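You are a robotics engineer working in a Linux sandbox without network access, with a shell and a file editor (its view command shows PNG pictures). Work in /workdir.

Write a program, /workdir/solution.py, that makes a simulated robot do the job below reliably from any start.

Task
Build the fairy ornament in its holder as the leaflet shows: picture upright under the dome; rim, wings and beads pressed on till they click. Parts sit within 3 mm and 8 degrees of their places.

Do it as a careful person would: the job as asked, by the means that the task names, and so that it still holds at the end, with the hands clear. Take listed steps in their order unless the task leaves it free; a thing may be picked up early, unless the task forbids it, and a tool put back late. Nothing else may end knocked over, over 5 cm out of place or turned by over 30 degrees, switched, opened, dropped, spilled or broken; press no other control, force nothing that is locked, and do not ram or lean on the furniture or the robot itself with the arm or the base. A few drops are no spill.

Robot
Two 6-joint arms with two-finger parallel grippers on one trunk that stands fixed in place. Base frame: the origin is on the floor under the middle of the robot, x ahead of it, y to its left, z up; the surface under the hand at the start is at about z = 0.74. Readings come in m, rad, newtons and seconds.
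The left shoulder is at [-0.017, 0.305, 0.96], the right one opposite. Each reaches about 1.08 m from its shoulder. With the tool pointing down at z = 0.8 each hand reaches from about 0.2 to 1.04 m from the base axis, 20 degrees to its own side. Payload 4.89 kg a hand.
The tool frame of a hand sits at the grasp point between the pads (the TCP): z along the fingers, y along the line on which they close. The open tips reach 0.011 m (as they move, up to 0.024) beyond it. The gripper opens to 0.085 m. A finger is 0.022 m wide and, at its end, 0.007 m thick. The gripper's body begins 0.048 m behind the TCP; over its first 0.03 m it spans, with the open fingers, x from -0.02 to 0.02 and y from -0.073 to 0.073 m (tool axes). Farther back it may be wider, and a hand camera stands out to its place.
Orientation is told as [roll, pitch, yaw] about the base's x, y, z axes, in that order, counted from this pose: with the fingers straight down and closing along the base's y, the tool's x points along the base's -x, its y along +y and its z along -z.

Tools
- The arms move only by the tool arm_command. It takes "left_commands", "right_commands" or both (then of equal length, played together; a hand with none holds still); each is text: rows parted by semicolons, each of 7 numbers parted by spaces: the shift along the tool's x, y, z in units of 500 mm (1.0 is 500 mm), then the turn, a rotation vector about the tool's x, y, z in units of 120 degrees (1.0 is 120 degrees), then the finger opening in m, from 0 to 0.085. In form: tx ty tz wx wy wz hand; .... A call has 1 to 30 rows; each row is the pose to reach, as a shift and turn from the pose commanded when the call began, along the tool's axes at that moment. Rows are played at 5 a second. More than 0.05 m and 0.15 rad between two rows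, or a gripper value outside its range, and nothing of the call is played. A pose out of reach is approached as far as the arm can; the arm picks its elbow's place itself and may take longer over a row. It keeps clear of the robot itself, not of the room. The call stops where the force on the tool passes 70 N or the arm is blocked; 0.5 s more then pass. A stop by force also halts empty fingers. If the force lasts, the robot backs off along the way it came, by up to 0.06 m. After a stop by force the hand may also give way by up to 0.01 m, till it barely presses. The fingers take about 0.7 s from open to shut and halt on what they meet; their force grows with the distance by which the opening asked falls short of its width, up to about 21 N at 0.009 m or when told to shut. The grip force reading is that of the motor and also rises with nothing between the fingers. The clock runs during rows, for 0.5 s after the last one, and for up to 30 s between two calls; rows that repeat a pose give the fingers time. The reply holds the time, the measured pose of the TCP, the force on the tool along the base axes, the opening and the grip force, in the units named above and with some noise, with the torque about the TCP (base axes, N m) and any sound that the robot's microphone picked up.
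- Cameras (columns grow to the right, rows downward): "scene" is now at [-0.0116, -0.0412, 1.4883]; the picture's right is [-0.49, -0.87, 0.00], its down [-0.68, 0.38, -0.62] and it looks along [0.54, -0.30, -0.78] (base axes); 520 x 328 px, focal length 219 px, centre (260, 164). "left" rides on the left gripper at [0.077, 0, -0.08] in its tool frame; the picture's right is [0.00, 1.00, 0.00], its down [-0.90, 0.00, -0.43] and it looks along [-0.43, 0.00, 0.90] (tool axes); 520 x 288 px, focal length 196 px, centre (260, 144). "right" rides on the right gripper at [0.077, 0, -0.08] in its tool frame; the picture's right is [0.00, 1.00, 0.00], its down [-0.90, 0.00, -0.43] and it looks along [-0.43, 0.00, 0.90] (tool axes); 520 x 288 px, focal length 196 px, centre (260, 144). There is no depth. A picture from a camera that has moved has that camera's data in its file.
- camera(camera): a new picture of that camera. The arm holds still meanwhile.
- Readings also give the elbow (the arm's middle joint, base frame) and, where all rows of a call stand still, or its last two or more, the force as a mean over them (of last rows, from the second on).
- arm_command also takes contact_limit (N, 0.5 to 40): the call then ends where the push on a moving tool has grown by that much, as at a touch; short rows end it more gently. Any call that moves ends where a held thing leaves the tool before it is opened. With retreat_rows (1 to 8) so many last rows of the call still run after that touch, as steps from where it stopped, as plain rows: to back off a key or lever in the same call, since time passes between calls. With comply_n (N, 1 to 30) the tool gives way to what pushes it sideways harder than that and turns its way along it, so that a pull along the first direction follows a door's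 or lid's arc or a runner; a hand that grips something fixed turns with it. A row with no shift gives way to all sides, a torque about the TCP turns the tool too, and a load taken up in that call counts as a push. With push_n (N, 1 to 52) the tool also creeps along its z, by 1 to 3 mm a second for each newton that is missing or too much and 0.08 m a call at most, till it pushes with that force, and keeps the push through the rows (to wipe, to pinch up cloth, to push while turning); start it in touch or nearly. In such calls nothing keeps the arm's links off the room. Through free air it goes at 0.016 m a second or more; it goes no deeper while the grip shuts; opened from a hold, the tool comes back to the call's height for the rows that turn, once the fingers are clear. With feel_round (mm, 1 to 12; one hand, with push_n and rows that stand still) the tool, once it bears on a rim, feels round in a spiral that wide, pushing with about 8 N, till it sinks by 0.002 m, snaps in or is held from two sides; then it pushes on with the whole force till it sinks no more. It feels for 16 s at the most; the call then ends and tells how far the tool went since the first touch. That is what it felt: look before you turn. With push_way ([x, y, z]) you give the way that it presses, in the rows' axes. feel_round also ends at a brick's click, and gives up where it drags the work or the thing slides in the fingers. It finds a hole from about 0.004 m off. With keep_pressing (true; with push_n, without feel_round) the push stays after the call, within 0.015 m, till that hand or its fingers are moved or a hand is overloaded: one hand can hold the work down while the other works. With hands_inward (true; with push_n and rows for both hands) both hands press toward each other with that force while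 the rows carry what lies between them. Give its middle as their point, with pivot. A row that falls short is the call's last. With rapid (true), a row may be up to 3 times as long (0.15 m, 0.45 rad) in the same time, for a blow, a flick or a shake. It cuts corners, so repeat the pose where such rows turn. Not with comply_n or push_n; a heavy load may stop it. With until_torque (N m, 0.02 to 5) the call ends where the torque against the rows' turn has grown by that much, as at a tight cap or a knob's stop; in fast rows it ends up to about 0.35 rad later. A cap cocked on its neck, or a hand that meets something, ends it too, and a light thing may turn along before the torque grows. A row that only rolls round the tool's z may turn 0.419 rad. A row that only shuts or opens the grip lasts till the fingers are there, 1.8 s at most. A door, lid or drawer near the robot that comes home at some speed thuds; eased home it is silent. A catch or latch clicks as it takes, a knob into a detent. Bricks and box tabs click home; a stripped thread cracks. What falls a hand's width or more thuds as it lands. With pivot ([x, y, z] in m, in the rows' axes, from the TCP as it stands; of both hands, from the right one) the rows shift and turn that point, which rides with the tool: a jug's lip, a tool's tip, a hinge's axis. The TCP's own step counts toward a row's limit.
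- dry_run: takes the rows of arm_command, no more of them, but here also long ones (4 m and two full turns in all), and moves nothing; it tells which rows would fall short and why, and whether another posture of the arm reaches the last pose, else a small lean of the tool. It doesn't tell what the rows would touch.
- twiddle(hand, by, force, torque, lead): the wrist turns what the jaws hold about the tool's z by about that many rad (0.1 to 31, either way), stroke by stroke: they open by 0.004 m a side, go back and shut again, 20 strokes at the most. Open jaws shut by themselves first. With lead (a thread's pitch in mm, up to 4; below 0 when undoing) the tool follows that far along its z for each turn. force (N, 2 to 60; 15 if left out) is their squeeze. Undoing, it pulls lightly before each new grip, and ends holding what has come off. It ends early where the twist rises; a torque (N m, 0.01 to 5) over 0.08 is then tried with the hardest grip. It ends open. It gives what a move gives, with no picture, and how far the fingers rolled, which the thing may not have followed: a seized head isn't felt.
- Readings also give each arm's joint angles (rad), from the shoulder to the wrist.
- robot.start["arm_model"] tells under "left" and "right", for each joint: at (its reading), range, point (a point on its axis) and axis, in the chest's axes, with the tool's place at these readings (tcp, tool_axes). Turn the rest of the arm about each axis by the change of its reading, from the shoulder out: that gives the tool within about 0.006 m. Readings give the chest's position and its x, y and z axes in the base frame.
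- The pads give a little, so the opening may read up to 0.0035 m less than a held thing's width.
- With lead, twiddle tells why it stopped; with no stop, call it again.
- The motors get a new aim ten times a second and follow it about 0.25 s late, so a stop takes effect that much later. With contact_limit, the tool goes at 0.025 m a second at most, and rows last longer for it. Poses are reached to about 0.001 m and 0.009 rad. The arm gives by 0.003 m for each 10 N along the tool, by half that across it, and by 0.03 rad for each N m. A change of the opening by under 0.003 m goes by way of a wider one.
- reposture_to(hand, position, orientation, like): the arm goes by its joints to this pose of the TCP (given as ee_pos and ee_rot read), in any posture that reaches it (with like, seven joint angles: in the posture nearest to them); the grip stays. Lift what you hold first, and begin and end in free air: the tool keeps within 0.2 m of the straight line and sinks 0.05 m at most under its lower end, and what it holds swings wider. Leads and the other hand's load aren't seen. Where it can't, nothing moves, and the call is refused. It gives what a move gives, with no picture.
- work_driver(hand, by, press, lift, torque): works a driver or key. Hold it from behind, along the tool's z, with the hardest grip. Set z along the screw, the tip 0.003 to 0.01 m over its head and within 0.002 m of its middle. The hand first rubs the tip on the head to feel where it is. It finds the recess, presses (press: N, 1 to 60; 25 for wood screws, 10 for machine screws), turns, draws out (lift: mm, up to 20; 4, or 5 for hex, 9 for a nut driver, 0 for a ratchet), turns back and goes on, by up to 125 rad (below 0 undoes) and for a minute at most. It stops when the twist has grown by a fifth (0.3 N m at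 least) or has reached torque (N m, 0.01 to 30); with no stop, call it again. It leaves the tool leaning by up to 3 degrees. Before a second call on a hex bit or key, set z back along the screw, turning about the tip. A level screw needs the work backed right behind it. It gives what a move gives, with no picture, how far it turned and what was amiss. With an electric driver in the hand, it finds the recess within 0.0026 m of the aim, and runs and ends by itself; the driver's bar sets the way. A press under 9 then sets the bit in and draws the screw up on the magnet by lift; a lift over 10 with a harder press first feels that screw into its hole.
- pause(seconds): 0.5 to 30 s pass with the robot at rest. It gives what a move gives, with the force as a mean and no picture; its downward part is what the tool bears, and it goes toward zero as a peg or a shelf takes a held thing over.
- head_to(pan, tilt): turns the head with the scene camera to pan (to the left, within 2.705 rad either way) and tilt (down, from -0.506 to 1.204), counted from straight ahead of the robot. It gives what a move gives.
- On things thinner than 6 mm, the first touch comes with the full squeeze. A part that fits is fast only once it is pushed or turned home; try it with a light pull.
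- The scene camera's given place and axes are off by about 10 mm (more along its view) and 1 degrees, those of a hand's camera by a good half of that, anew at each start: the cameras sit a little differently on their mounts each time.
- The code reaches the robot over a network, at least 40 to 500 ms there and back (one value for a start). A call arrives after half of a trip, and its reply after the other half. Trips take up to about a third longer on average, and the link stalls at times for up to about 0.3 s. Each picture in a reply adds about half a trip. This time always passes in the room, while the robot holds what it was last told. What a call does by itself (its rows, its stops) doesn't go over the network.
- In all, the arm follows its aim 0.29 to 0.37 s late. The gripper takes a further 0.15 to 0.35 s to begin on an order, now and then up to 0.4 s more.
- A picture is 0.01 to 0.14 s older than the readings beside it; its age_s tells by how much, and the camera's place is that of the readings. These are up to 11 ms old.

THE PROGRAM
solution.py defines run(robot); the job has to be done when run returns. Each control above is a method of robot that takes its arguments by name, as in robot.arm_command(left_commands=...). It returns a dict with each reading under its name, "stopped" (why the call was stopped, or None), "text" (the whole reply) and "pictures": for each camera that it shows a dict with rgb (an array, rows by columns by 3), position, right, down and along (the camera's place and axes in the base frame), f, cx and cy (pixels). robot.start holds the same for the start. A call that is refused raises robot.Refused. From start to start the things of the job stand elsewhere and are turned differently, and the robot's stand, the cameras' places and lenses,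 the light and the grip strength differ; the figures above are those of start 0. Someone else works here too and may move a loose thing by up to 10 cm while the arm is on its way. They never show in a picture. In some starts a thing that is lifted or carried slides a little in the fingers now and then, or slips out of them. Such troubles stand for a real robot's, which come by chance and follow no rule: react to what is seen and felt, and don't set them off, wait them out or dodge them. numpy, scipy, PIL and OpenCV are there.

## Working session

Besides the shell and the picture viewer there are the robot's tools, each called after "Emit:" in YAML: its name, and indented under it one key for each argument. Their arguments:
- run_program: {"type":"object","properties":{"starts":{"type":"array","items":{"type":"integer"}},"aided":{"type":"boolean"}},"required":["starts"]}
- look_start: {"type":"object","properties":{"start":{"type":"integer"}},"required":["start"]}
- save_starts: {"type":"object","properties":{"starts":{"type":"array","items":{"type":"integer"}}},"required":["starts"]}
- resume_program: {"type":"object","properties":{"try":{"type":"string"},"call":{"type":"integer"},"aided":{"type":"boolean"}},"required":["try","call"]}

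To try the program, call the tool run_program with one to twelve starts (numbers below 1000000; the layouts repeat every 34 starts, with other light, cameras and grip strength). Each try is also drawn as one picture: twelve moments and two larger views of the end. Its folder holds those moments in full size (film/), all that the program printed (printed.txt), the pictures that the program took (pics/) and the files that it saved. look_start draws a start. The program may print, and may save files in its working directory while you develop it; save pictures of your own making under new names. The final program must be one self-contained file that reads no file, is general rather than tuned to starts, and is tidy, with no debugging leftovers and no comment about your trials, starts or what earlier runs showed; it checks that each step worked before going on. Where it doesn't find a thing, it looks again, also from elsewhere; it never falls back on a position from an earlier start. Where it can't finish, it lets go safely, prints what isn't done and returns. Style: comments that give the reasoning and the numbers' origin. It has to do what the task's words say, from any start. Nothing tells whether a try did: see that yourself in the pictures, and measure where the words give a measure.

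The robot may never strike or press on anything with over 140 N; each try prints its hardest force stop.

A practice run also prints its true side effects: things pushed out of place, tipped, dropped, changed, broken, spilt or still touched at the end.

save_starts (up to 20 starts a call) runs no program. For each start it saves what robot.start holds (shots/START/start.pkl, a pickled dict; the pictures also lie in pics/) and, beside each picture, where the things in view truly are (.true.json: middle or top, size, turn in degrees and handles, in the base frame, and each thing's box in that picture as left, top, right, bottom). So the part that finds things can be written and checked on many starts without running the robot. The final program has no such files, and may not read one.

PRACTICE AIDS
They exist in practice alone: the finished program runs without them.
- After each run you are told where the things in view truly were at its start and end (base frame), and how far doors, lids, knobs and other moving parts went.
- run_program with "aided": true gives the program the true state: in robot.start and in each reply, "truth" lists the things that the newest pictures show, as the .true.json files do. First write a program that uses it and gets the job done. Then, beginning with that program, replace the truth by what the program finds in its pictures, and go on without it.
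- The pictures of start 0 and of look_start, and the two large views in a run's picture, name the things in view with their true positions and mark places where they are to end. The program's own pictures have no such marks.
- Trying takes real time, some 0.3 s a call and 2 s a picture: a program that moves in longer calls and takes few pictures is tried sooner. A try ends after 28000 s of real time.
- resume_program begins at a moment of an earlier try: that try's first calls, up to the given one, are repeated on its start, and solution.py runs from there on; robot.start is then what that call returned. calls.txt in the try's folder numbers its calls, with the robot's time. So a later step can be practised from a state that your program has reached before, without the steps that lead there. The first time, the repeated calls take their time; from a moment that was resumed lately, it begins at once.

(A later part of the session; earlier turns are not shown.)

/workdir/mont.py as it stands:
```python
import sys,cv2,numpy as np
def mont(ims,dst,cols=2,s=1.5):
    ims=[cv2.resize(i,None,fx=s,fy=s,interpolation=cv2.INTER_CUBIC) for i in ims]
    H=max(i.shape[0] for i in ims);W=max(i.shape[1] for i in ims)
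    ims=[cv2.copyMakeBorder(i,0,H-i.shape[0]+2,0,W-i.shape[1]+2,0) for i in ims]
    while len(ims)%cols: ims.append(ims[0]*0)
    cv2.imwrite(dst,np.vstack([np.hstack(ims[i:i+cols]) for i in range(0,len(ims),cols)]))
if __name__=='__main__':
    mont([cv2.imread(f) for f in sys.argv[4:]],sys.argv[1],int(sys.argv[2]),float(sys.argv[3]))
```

```bash
cd /workdir && cat solution.py | tail -120; cat cal2.py; cat fitshape.py
```

```text
import numpy as np, cv2, pickle
from scipy.spatial.transform import Rotation as Rot
R0=np.diag([-1.,1.,-1.])
def rpy(r): return Rot.from_euler('xyz',r).as_matrix()@R0
def pose(yaw=0,pitch=0,roll=0): return Rot.from_euler('xyz',[roll,pitch,yaw],degrees=True).as_matrix()@R0
def tip(w): return .011+np.sqrt(.0571**2-(w/2-.0049)**2)-.043-.0005
KEYS=None
class Bot:
    def __init__(s,robot):
        s.r=robot; s.last=robot.start; s.open={h:min(.085,s.last[h+'_gripper_width']) for h in('left','right')}; s.log=[]
        s.cmd={h:s.P(h) for h in('left','right')}
    def P(s,h): return np.array(s.last[h+'_ee_pos']),rpy(s.last[h+'_ee_rot'])
    def show(s,t='',h='right'):
        o=s.last
        ex=[l for l in o['text'].split('\n') if not l.startswith(('t:','left','right_','chest','head','right joints'))]
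        print(t,o['t'],(np.array(o[h+'_ee_pos'])*1000).round(1),'err',((s.P(h)[0]-s.cmd[h][0])*1000).round(1),np.degrees(o[h+'_ee_rot']).round(1),'F',o.get(h+'_mean force',o[h+'_wrist_force']),'w',o[h+'_gripper_width'],o[h+'_grip_force'],(o['stopped'] or '')[:0],[e[:230] if 'changed by as' not in e else 'TOUCH' for e in ex])
    def go(s,h,p,R=None,w=None,step=.04,hold=0,**kw):
        p0,Ra=s.cmd[h]; p=np.array(p,float)
        if R is None: R=Ra
        if w is None: w=s.open[h]
        d=Ra.T@(p-p0); v=Rot.from_matrix(Ra.T@R).as_rotvec()
        n=max(1,int(np.ceil(max(np.linalg.norm(d)/step,np.linalg.norm(v)/.14))))
        if n+hold>30:
            s.go(h,(p+p0)/2,Ra@Rot.from_rotvec(v/2).as_matrix(),w,step,**kw)
            return s.go(h,p,R,w,step,hold,**kw) if not s.last['stopped'] else s.last
        rows=[list(d*k/n/.5)+list(v*k/n/np.radians(120))+[w] for k in list(range(1,n+1))+[n]*hold]
        t='; '.join(' '.join('%.6f'%x for x in r) for r in rows)
        s.last=s.r.arm_command(**{h+'_commands':t},**kw); s.open[h]=w
        s.cmd[h]=(p,R)
        if s.last['stopped'] or 'short' in s.last['text'] or 'push_n' in kw:
            if 'short' in s.last['text']: s.show('   !',h)
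            s.cmd[h]=s.P(h)
        return s.last
    def rel(s,h,d,**kw): return s.go(h,s.cmd[h][0]+d,**kw)
    def grip(s,h,w,hold=2): return s.go(h,s.cmd[h][0],None,w,hold=hold)
    def pic(s,c,tag=''):
        o=s.r.camera(camera=c); q=dict(o['pictures'][c]); q['tag']=tag; q['truth']=o.get('truth'); q['cam']=c
        q['read']={k:v for k,v in s.last.items() if k not in('pictures','text')}
        s.log.append(q); return q
    def save(s): pickle.dump(s.log,open('log.pkl','wb'))
def run(robot):
    b=Bot(robot); h='right'
    try: work(b,robot,h)
    finally: b.save()
def work(b,robot,h):
    H=np.array([.56,-.32])
    def pick(c,z,yaw,w0,w,name):
        p=b.cmd[h][0]; b.go(h,[p[0],p[1],.83])
        b.go(h,[c[0],c[1],.83],pose(yaw),w0)
        b.go(h,[c[0],c[1],z+tip(w)+.01],step=.02); b.go(h,[c[0],c[1],z+tip(w)],step=.004,hold=2)
        b.grip(h,0); b.show(name+' shut'); b.pic(h,name+' shut')
        p,R=b.P(h); off=R.T@(np.r_[c,.74]-p); off[1]=0; print('off',off)
        b.go(h,[c[0],c[1],.83],step=.02)
        return off
    def under(name):
        b.go(h,[.5,-.15,1.0],pose(0))
        Rl=pose(-90,-115)
        b.go('left',[.5,-.12,.93],Rl,hold=2); b.pic('left',name+' under')
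        b.go('left',[.5,0,.95],Rl)
    def place(c,off,yaw,name,err):
        R=pose(yaw); t=np.r_[H+c+err,.761]-R@off
        b.go(h,[t[0],t[1],.83],R)
        b.go(h,t+[0,0,.012],step=.02,hold=2)
        for k in range(3):
            e=t+[0,0,.009]-b.P(h)[0]
            if k and np.linalg.norm(e[:2])<.0004: break
            b.rel(h,e,hold=1); print('   servo',((b.P(h)[0]-t)*1000).round(1))
        b.pic(h,name+' over')
        b.rel(h,[0,0,-.014],step=.001,contact_limit=4); b.show('touch'); print('   at',((b.P(h)[0]-t)*1000).round(1)); b.pic(h,name+' touch')
        if 'snap' not in b.last['text']:
            if b.P(h)[0][2]-t[2]>.003:
                b.go(h,b.cmd[h][0],hold=2,push_n=8,feel_round=3); b.show('feel'); print('   at',((b.P(h)[0]-t)*1000).round(1))
            for k in range(4):
                if 'snap' in b.last['text']: break
                b.rel(h,[0,0,-.0015],step=.0005,hold=2); b.show('press'); print('   at',((b.P(h)[0]-t)*1000).round(1))
        b.grip(h,.022); b.show('open')
        p=b.cmd[h][0]; b.go(h,[p[0],p[1],.81],step=.01); b.pic(h,name+' done')
    o=pick([.6188,-.1571],.744,-136,.03,.016,'pink'); under('pink'); place([.0182,.0425],o,-60,'pink',np.array([0,0]))
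    o=pick([.6227,-.4658],.744,-95.6,.03,.016,'purple'); place([.0182,-.0425],o,90,'purple',np.array([.0015,0]))
    o=pick([.677,-.3839],.744,2.5,.03,.016,'yellow'); place([-.0212,.0404],o,90,'yellow',np.array([0,.001]))
    o=pick([.6308,-.582],.744,-6,.03,.016,'green'); place([-.0212,-.0404],o,90,'green',np.array([0,.0025]))
    o=pick([.454,-.293],.7445,90,.03,.016,'bead'); under('bead'); place([.0474,0],o,0,'bead',np.array([0,0]))
    o=pick([.547,-.447],.7445,90,.03,.016,'bead'); place([-.0474,0],o,0,'bead',np.array([0,.001]))
    o=pick([.398,-.384],.7445,0,.03,.016,'bead'); place([-.0694,0],o,0,'bead',np.array([0.002,0]))
from geo import *
L=pickle.load(open('runs/005_start0/log.pkl','rb'))[:20]
def wood(q):
    im=q['rgb'].astype(np.float32); k=1.13
    return im[...,0]-k*im[...,2]
def capsule(e,ang,w,l0,l1):
    d=np.array([np.cos(ang),np.sin(ang)]);n=np.array([-d[1],d[0]])
    t=np.linspace(-np.pi/2,np.pi/2,15)[1:-1]
    N=[np.cos(t)[:,None]*d+np.sin(t)[:,None]*n];P=[e+w*N[0]]
    for s,l in((1,l0),(-1,l1)):
        k=np.linspace(0,l,8); P.append(e-k[:,None]*d+s*w*n);N.append(np.tile(s*n,(8,1)))
    return np.vstack(P),np.vstack(N)
def model(g):
    ux,uy,ua,lx,ly,la,w,wt,tx,hx,rx,rr,b,A,B=g
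    out=[]
    for s in(1,-1):
        out.append(capsule(np.array([ux,s*uy]),s*ua,w,.011 if s>0 else .016,.016 if s>0 else .011))
        out.append(capsule(np.array([lx,s*ly]),s*la,w,.015 if s>0 else .011,.011 if s>0 else .015))
    out.append(capsule(np.array([tx,0]),np.pi,wt,.005,.005))
    for s in(1,-1):
        k=np.r_[np.linspace(-.049,-.036,6),np.linspace(.036,.049,6)]; out.append((np.c_[k,k*0+s*wt],np.tile([0,s],(12,1))))
        k=np.linspace(-.005,.003,4); out.append((np.c_[k,s*b*np.sqrt(1-(k/.033)**2)],np.tile([0,s],(4,1))))
        t=np.linspace(-.9,.9,30)
        out.append((np.c_[t*A,t*0+s*B],np.tile([0,s],(30,1))));out.append((np.c_[t*0+s*A,t*B],np.tile([s,0],(30,1))))
    t=np.linspace(-2.2,2.2,15);N=np.c_[np.cos(t),np.sin(t)];out.append(([rx,0]+rr*N,N))
    P=np.vstack([o[0] for o in out]);N=np.vstack([o[1] for o in out])
    blk=np.concatenate([np.full(len(o[0]),len(o[0])==30) for o in out])
    return P,N,blk
def world(x):
    P,N,blk=model(x[13:28]);yaw=x[8]
    R=np.array([[np.cos(yaw),-np.sin(yaw)],[np.sin(yaw),np.cos(yaw)]])
    return P@R.T+x[6:8]+(~blk)[:,None]*x[11:13]*[0,1],N@R.T,blk
x=np.r_[np.load('c0.npy')[:10],.761,0,0,.0183,.0423,np.radians(74),-.0212,.0405,np.radians(112),.008,.0078,-.069,.0515,.066,.008,.0275,.0844,.0562,0,0,0,0]
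import sys
ext=len(sys.argv)>1
C=lambda x:np.r_[x[:6],x[28:32]] if ext else x[:6]
for r in(3,2,2,1.5):
    obs=[]
    for q in L:
        P,N,blk=world(x); p,_=cam(q,x[:6]); far=((p[:2]-P)*N).sum(1)<0
        keep=far|~blk; top=far&~blk
        X=np.c_[P,np.where(top,x[10],x[9])]; u=proj(q,C(x),X); T=np.c_[-N[:,1],N[:,0],N[:,0]*0]
        t=proj(q,C(x),X+T*1e-4)-u; n=np.c_[t[:,1],-t[:,0]]; n/=np.linalg.norm(n,axis=1)[:,None]
        n*=np.sign((n*(proj(q,C(x),X+np.c_[N,N[:,0]*0]*1e-4)-u)).sum(1))[:,None]
        n*=np.where(blk,1,-1)[:,None]
        d,s=edges(wood(q),u,n,r); keep&=s>8
        obs.append((keep,u+n*d[:,None],n,top))
    def f(x):
        P,N,blk=world(x)
        return np.concatenate([((proj(q,C(x),np.c_[P,np.where(top,x[10],x[9])])-u)*n).sum(1)[k] for q,(k,u,n,top) in zip(L,obs)])
    o=least_squares(f,x,loss='cauchy',f_scale=r/6,x_scale=1e-3,max_nfev=15);x=o.x
np.set_printoptions(suppress=True,linewidth=150)
print((x*1000).round(2),np.degrees(x[[15,18]]),np.median(abs(o.fun)),len(o.fun))
if not ext: np.save('c1.npy',x)
i=0
for k,*_ in obs:
    print(k.sum(),np.median(abs(o.fun[i:i+k.sum()])).round(2),end='; '); i+=k.sum()
from geo import *
from mont import mont
np.set_printoptions(suppress=True,linewidth=170)
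L=pickle.load(open('runs/005_start0/log.pkl','rb'))
x=np.load('c1.npy');c=x[:6]; ZT=.739
T={t['name']:t for q in L for t in q['truth']}
def rp(V,R):
    # rounded polygon: corner centres V, radii R
    t=np.linspace(0,2*np.pi,48,endpoint=False);N=np.c_[np.cos(t),np.sin(t)]
    return np.vstack([v+r*N for v,r in zip(V,R)])
def prism(P,z0,z1): return np.vstack([np.c_[P,P[:,0]*0+z] for z in(z0,z1)])
def wing(g,s):
    V=g[:10].reshape(5,2)*[1,s]
    return [prism(rp(V,g[10:15]),0,g[15]),np.vstack([prism(rp([[0,0]],[g[16]]),0,g[17]-.001),prism(rp([[0,0]],[g[16]-.001]),0,g[17])])]
def wb(q):
    im=q['rgb'].astype(np.float32); return im/np.array([1.04,1.02,.89],np.float32)
def sil(q,solids):
    U=[proj(q,c,S).astype(np.float32) for S in solids]; H=[cv2.convexHull(u,returnPoints=False)[:,0] for u in U]
    out=[]
    for k,(u,h) in enumerate(zip(U,H)):
        a,b=h,np.roll(h,-1); l=np.linalg.norm(u[b]-u[a],axis=1); cum=np.r_[0,np.cumsum(l)]
        s=np.arange(0,cum[-1],1.5); i=np.searchsorted(cum,s,'right')-1; f=(s-cum[i])/l[i]
        t=(u[b]-u[a])[i]/l[i][:,None]; n=np.c_[t[:,1],-t[:,0]]; p=u[a[i]]*(1-f[:,None])+u[b[i]]*f[:,None]
        for j in range(len(p)):
            if all(cv2.pointPolygonTest(U[m][H[m]],tuple(map(float,p[j])),True)<-.7 for m in range(len(U)) if m!=k): out.append((k,a[i[j]],b[i[j]],f[j],*p[j],*n[j]))
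    return np.array(out)
def place(S,p): 
    R=Rot.from_euler('z',p[2]).as_matrix(); return [s@R.T+[p[0],p[1],ZT] for s in S]
for names,g,boss in ((('pink wing','purple wing'),[0,0, .027,.027, .038,.053, .009,.042, -.002,.01, .0075,.002,.003,.009,.004,.0025,.0083,.012],(-.0161,-.0234)),
                     (('yellow wing','green wing'),[0,0, -.002,.015, -.011,.027, -.032,.035,-.02,.018,  .0075,.004,.009,.003,.002,.0025,.0083,.012],(.013,-.0152))):
    g=np.array(g); P=[]
    for n,s in zip(names,(1,-1)):
        a=np.radians(T[n]['yaw']+90); b=Rot.from_euler('z',a).apply([boss[0],boss[1]*s,0]); P+=[T[n]['centre'][0]+b[0]+.0005,T[n]['centre'][1]+b[1]+.0007,a]
    v=np.r_[g,P]; v0=v.copy()
    Q=[(k,q) for k,n in enumerate(names) for q in L if q['tag']==n]
    for r in(5,4,3,2,2,1.5,1.5):
        obs=[]
        for k,q in Q:
            S=place(wing(v[:18],1-2*k),v[18+3*k:21+3*k]); o=sil(q,S)
            im=wb(q); u=proj(q,c,S[0].mean(0)).astype(int); col=np.median(im[u[1]-4:u[1]+4,u[0]-4:u[0]+4].reshape(-1,3),0); col-=col.mean(); col/=np.linalg.norm(col)
            d,s=edges(im@col,o[:,4:6],o[:,6:8],r); o[:,4:6]+=d[:,None]*o[:,6:8]; obs.append(o[s>4])
        def f(v):
            out=[]
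            for (k,q),o in zip(Q,obs):
                S=place(wing(v[:18],1-2*k),v[18+3*k:21+3*k]); off=np.array([0,len(S[0])])[o[:,0].astype(int)]; S=np.vstack(S)
                X=S[o[:,1].astype(int)+off]*(1-o[:,3:4])+S[o[:,2].astype(int)+off]*o[:,3:4]
                out.append(((proj(q,c,X)-o[:,4:6])*o[:,6:8]).sum(1))
            return np.r_[np.concatenate(out),(v-v0)[:18]*100,(v[[20,23]]-v0[[20,23]])*2000]
        o=least_squares(f,v,loss='cauchy',f_scale=r/5,x_scale=1e-3,max_nfev=10);v=o.x
    print(names,(v*1000).round(1),np.degrees(v[[20,23]]),np.median(abs(o.fun)))
    ims=[]
    for k,q in Q:
        S=place(wing(v[:18],1-2*k),v[18+3*k:21+3*k]); o=sil(q,S); im=cv2.resize(q['rgb'][...,::-1],None,fx=3,fy=3,interpolation=cv2.INTER_CUBIC)
        for p in o[:,4:6]: im[int(p[1]*3+1.5),int(p[0]*3+1.5)]=255
        m=(o[:,4:6].mean(0)*3).astype(int); ims.append(cv2.copyMakeBorder(im,180,180,180,180,0)[m[1]:m[1]+360,m[0]:m[0]+360])
    mont(ims,'v/%s.png'%names[0][0],4,1)
    np.save('wing_%s.npy'%names[0][0],v)
```

View /workdir/start0/pics/000_scene.png

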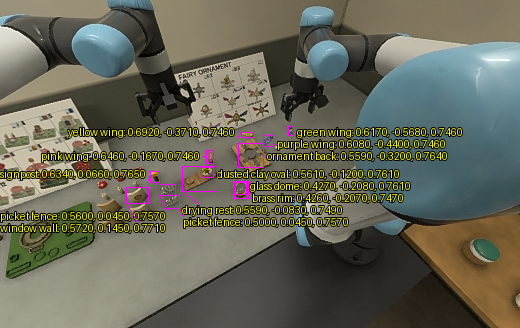

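```bash
cd /workdir && ls v runs runs/007_start0 shots/3 shots/3/pics; cat shots/3/pics/000_scene.true.json | head -c 3500; cat mont.py; cat runs/007_start0/calls.txt | head -20
```

```text
runs:
003_start6
004_start0
005_start0
006_start0
007_start0

runs/007_start0:
calls.txt
film
film.png
log.pkl
pics
printed.txt
solution.py

shots/3:
pics
start.pkl

shots/3/pics:
000_left.json
000_left.png
000_left.true.json
000_right.json
000_right.png
000_right.true.json
000_scene.json
000_scene.png
000_scene.true.json

v:
a.png
b.png
c.png
m0.png
m1.png
m2.png
p.png
r0.png
r1.png
r2.png
y.png
{"time_s": 0.0, "things": [{"name": "dusted clay oval", "centre": [0.685, -0.153, 0.761], "size": [0.042, 0.054, 0.006], "yaw": -69.0, "tilt": 0, "foot_top_z": [0.758, 0.764], "box": [222, 183, 233, 193]}, {"name": "glass dome", "centre": [0.852, -0.053, 0.746], "size": [0.042, 0.054, 0.012], "yaw": -166.0, "tilt": 0, "foot_top_z": [0.74, 0.752]}, {"name": "brass rim", "centre": [0.814, -0.192, 0.747], "size": [0.055, 0.067, 0.015], "yaw": 9.0, "tilt": 0, "foot_top_z": [0.74, 0.755], "box": [221, 164, 235, 174]}, {"name": "purple wing", "centre": [0.583, -0.481, 0.746], "size": [0.063, 0.049, 0.012], "yaw": 158.0, "tilt": 0, "foot_top_z": [0.74, 0.752], "box": [301, 180, 314, 193]}, {"name": "pink wing", "centre": [0.615, -0.375, 0.746], "size": [0.063, 0.049, 0.012], "yaw": -48.0, "tilt": 0, "foot_top_z": [0.74, 0.752], "box": [274, 183, 290, 193]}, {"name": "green wing", "centre": [0.628, -0.563, 0.746], "size": [0.046, 0.041, 0.012], "yaw": -132.0, "tilt": 0, "foot_top_z": [0.74, 0.752], "box": [314, 170, 324, 180]}, {"name": "yellow wing", "centre": [0.855, -0.435, 0.746], "size": [0.046, 0.041, 0.012], "yaw": 141.0, "tilt": 0, "foot_top_z": [0.74, 0.752]}, {"name": "pearl bead", "centre":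 [0.916, -0.501, 0.747], "size": [0.016, 0.016, 0.014], "yaw": 104.0, "tilt": 0, "foot_top_z": [0.74, 0.755]}, {"name": "pearl bead", "centre": [0.919, -0.541, 0.747], "size": [0.016, 0.016, 0.014], "yaw": -131.0, "tilt": 0, "foot_top_z": [0.74, 0.755]}, {"name": "pearl bead", "centre": [0.775, -0.435, 0.747], "size": [0.016, 0.016, 0.014], "yaw": 116.0, "tilt": 0, "foot_top_z": [0.74, 0.755]}, {"name": "ornament back", "centre": [0.759, -0.32, 0.764], "size": [0.101, 0.151, 0.013], "yaw": -90.0, "tilt": 0, "foot_top_z": [0.758, 0.771], "box": [246, 157, 270, 179]}, {"name": "picket fence", "centre": [0.7, 0.045, 0.757], "size": [0.052, 0.01, 0.035], "yaw": -85.0, "tilt": 0, "foot_top_z": [0.74, 0.775], "box": [171, 194, 186, 205]}, {"name": "drying rest", "centre": [0.68, -0.117, 0.749], "size": [0.13, 0.06, 0.018], "yaw": -81.0, "tilt": 0, "foot_top_z": [0.74, 0.758], "box": [202, 183, 237, 205]}, {"name": "window wall", "centre": [0.702, 0.145, 0.771], "size": [0.057, 0.018, 0.062], "yaw": -93.0, "tilt": 0, "foot_top_z": [0.74, 0.802], "box": [141, 195, 160, 210]}]}import sys,cv2,numpy as np
def mont(ims,dst,cols=2,s=1.5):
    ims=[cv2.resize(i,None,fx=s,fy=s,interpolation=cv2.INTER_CUBIC) for i in ims]
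    H=max(i.shape[0] for i in ims);W=max(i.shape[1] for i in ims)
    ims=[cv2.copyMakeBorder(i,0,H-i.shape[0]+2,0,W-i.shape[1]+2,0) for i in ims]
    while len(ims)%cols: ims.append(ims[0]*0)
    cv2.imwrite(dst,np.vstack([np.hstack(ims[i:i+cols]) for i in range(0,len(ims),cols)]))
if __name__=='__main__':
    mont([cv2.imread(f) for f in sys.argv[4:]],sys.argv[1],int(sys.argv[2]),float(sys.argv[3]))
1 2.4 s arm_command
2 5.6 s arm_command
3 8.7 s arm_command
4 10.1 s arm_command
5 10.6 s camera
6 12.3 s arm_command
7 15.5 s arm_command
8 16.9 s arm_command
9 17.1 s camera
10 19.3 s arm_command
11 22.6 s arm_command
12 23.7 s arm_command
13 24.3 s camera
14 26.5 s arm_command
15 29.6 s arm_command
16 30.7 s arm_command
17 31.2 s camera
18 33.4 s arm_command
19 36.6 s arm_command
20 37.9 s arm_command
```

```bash
cd /workdir && python -c "
import pickle,cv2
from mont import mont
L=pickle.load(open('runs/005_start0/log.pkl','rb'))
for i,q in enumerate(L): print(i,q['tag'],[round(x,3) for x in q['read']['right_ee_pos']],[round(x*57.3) for x in q['read']['right_ee_rot']],end=' | ')
mont([L[i]['rgb'][...,::-1] for i in (0,9,20,24,28,40)],'v/a.png',2,1.3)
"
```

```text
0 holder [0.589, -0.321, 0.809] [0, 0, -1] | 1 holder [0.581, -0.341, 0.811] [0, 0, -45] | 2 holder [0.559, -0.35, 0.81] [0, 0, -90] | 3 holder [0.538, -0.342, 0.81] [0, 0, -135] | 4 holder [0.53, -0.325, 0.81] [0, 0, -170] | 5 holder [0.589, -0.32, 0.81] [0, 0, 0] | 6 holder [0.58, -0.3, 0.81] [0, 0, 45] | 7 holder [0.559, -0.289, 0.81] [0, 0, 90] | 8 holder [0.538, -0.3, 0.81] [0, 0, 135] | 9 holder [0.56, -0.288, 0.859] [0, 0, 90] | 10 holder [0.588, -0.322, 0.861] [0, 0, 0] | 11 holder [0.559, -0.35, 0.86] [0, 0, -90] | 12 holder [0.56, -0.315, 0.829] [0, -30, -90] | 13 holder [0.555, -0.321, 0.826] [0, -30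, 0] | 14 holder [0.558, -0.324, 0.827] [0, -30, 90] | 15 holder [0.559, -0.268, 0.802] [0, 25, 90] | 16 holder [0.612, -0.319, 0.801] [0, 25, 0] | 17 holder [0.559, -0.373, 0.802] [0, 25, -90] | 18 holder [0.588, -0.35, 0.824] [25, 0, 0] | 19 holder [0.589, -0.29, 0.823] [-25, 0, 0] | 20 dusted clay oval [0.568, -0.17, 0.804] [0, 0, -80] | 21 dusted clay oval [0.611, -0.12, 0.801] [0, 0, 0] | 22 dusted clay oval [0.569, -0.071, 0.801] [0, 0, 80] | 23 brass rim [0.435, -0.256, 0.787] [0, 0, -80] | 24 brass rim [0.477, -0.208, 0.786] [-1, 0, 0] | 25 brass rim [0.434, -0.158, 0.787] [0, 0, 80] | 26 brass rim [0.416, -0.224, 0.795] [0, -40, 60] | 27 pink wing [0.655, -0.216, 0.787] [1, 0, -80] | 28 pink wing [0.696, -0.168, 0.786] [0, 0, 0] | 29 pink wing [0.654, -0.117, 0.787] [0, 0, 80] | 30 purple wing [0.618, -0.489, 0.785] [0, 0, -80] | 31 purple wing [0.658, -0.44, 0.786] [0, 0, 0] | 32 purple wing [0.617, -0.39, 0.786] [0, 0, 80] | 33 green wing [0.626, -0.619, 0.787] [0, 0, -80] | 34 green wing [0.667, -0.568, 0.785] [0, 0, 0] | 35 green wing [0.626, -0.519, 0.786] [0, 0, 80] | 36 green wing [0.606, -0.585, 0.793] [0, -40, 60] | 37 yellow wing [0.702, -0.422, 0.785] [0, 0, -80] | 38 yellow wing [0.741, -0.37, 0.786] [0, 0, 0] | 39 yellow wing [0.702, -0.322, 0.786] [0, 0, 80] | 40 pearl bead [0.408, -0.433, 0.787] [0, 0, -80] | 41 pearl bead [0.449, -0.382, 0.787] [0, 0, 0] | 42 pearl bead [0.406, -0.336, 0.787] [0, 0, 80] | 43 pearl bead [0.388, -0.402, 0.796] [0, -40, 60] | 44 fingers [0.39, -0.4, 0.806] [2, -37, 53] | 45 fingers [0.39, -0.4, 0.806] [2, -37, 53] | 46 fingers [0.39, -0.4, 0.806] [2, -37, 53] | 47 fingers [0.39, -0.4, 0.806] [2, -37, 53] | 48 fingers [0.39, -0.4, 0.806] [2, -37, 53] | 49 fingers [0.39, -0.4, 0.806] [2, -37, 53] | 
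```

View /workdir/v/a.png

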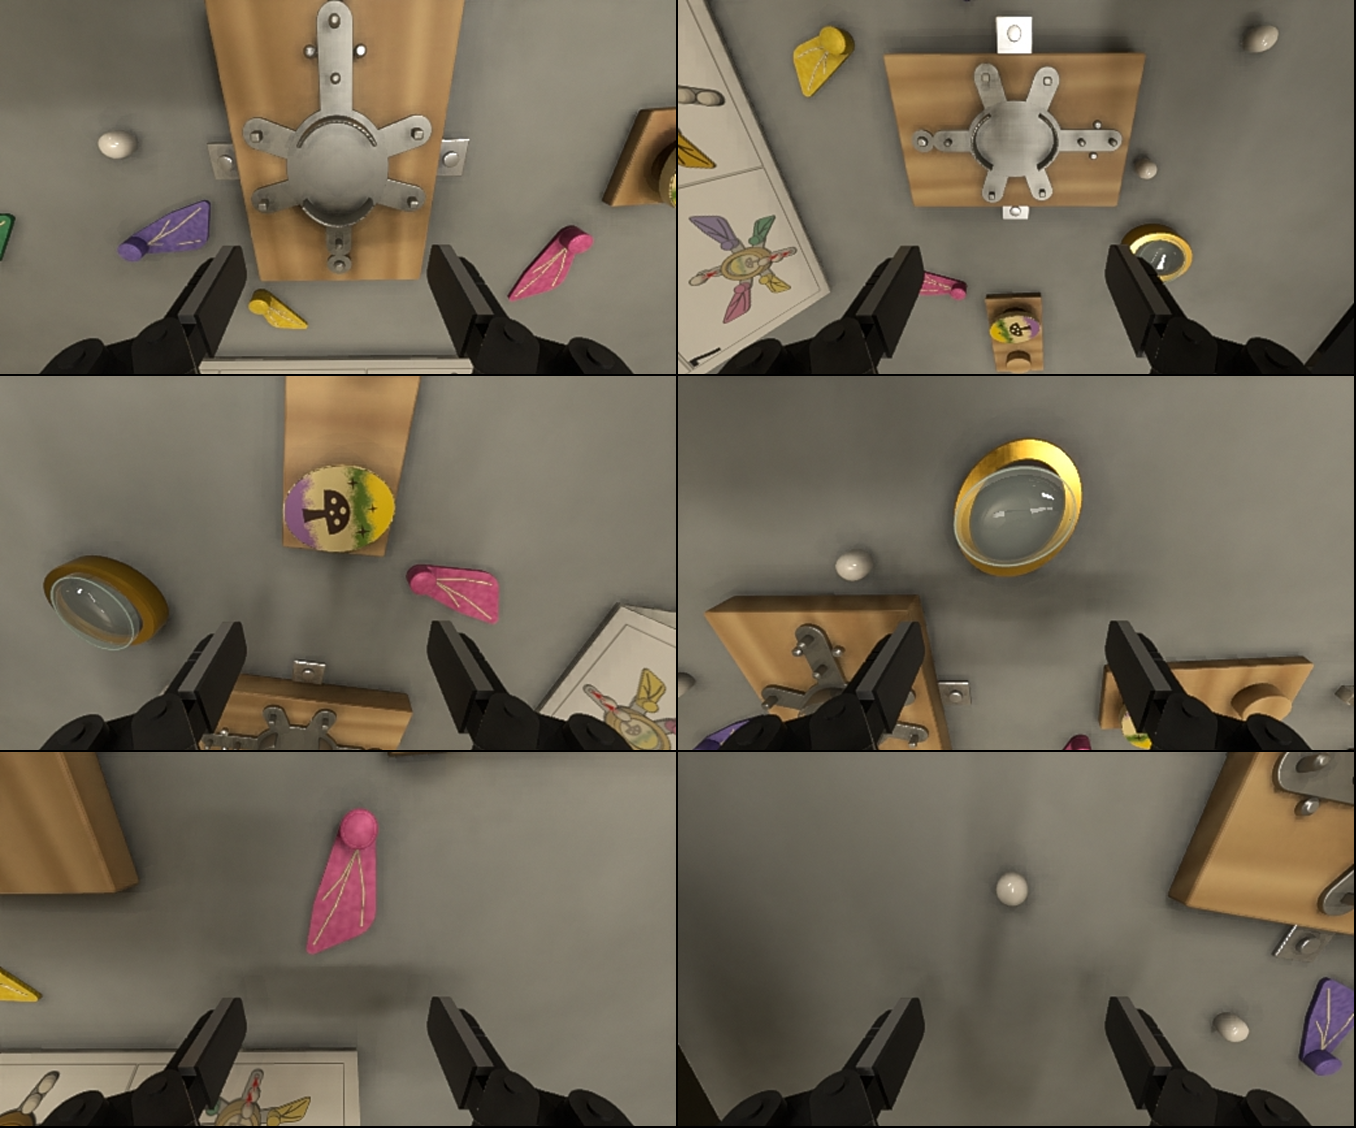

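```bash
cd /workdir && cat > lay.py <<'E'
import json,glob,pickle,numpy as np,cv2
from mont import mont
def things(s):
    T={}
    for f in glob.glob(f'shots/{s}/pics/*.true.json'):
        for t in json.load(open(f))['things']: T[(t['name'],tuple(t['centre']))]=t
    return list(T.values())
if __name__=='__main__':
  ims=[]
  for s in range(34):
    T=things(s); H=[t for t in T if t['name']=='ornament back'][0]['centre']
    im=np.full((170,290,3),255,np.uint8); k=330
    P=lambda x,y:(int(145-(y-H[1]-.03)*k),int(80-(x-H[0])*k))
    cv2.rectangle(im,P(H[0]+.084,H[1]+.056),P(H[0]-.084,H[1]-.056),(100,150,200),-1)
    cv2.line(im,P(H[0]+.195,H[1]+.165),P(H[0]+.195,H[1]-.255),(0,0,0),2)
    cv2.circle(im,P(.06,-.42),int(.92*k),(0,0,255),1)
    for t in T:
        n=t['name'];c=t['centre'];sz=t['size']
        col={'pink':(150,80,255),'purp':(200,50,130),'gree':(0,150,0),'yell':(0,210,230),'pear':(90,90,90),'glas':(255,150,0),'bras':(0,120,170),'dryi':(100,150,200),'dust':(0,0,255)}.get(n[:4],(0,0,0))
        if n=='ornament back': continue
        a=np.radians(t['yaw']);R=np.array([[np.cos(a),-np.sin(a)],[np.sin(a),np.cos(a)]])
        if n[:4] in('glas','bras','dust','pear'):
            u=np.linspace(0,6.28,24);V=np.c_[np.cos(u),np.sin(u)]*sz[:2]/2
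        else: V=np.array([[1,1],[1,-1],[-1,-1],[-1,1]])*sz[:2]/2
        cv2.polylines(im,[np.array([P(*v) for v in V@R.T+c[:2]])],True,col,1,cv2.LINE_AA)
    cv2.putText(im,'%d (%.2f)'%(s,H[0]),(2,12),0,.45,(0,0,0),1); ims.append(im)
    st=pickle.load(open(f'shots/{s}/start.pkl','rb')); print(s,np.round(st['left_ee_pos'],2),np.round(st['right_ee_pos'],2),end=';')
  mont(ims,'v/a.png',6,1)
E
python lay.py
```

```text
0 [ 0.56 -0.07  1.07] [ 0.44 -0.45  1.01];1 [ 0.56 -0.01  1.08] [ 0.51 -0.49  1.08];Traceback (most recent call last):
  File "/workdir/lay.py", line 11, in <module>
    T=things(s); H=[t for t in T if t['name']=='ornament back'][0]['centre']
                   ~~~~~~~~~~~~~~~~~~~~~~~~~~~~~~~~~~~~~~~~~~~~^^^
IndexError: list index out of range
```

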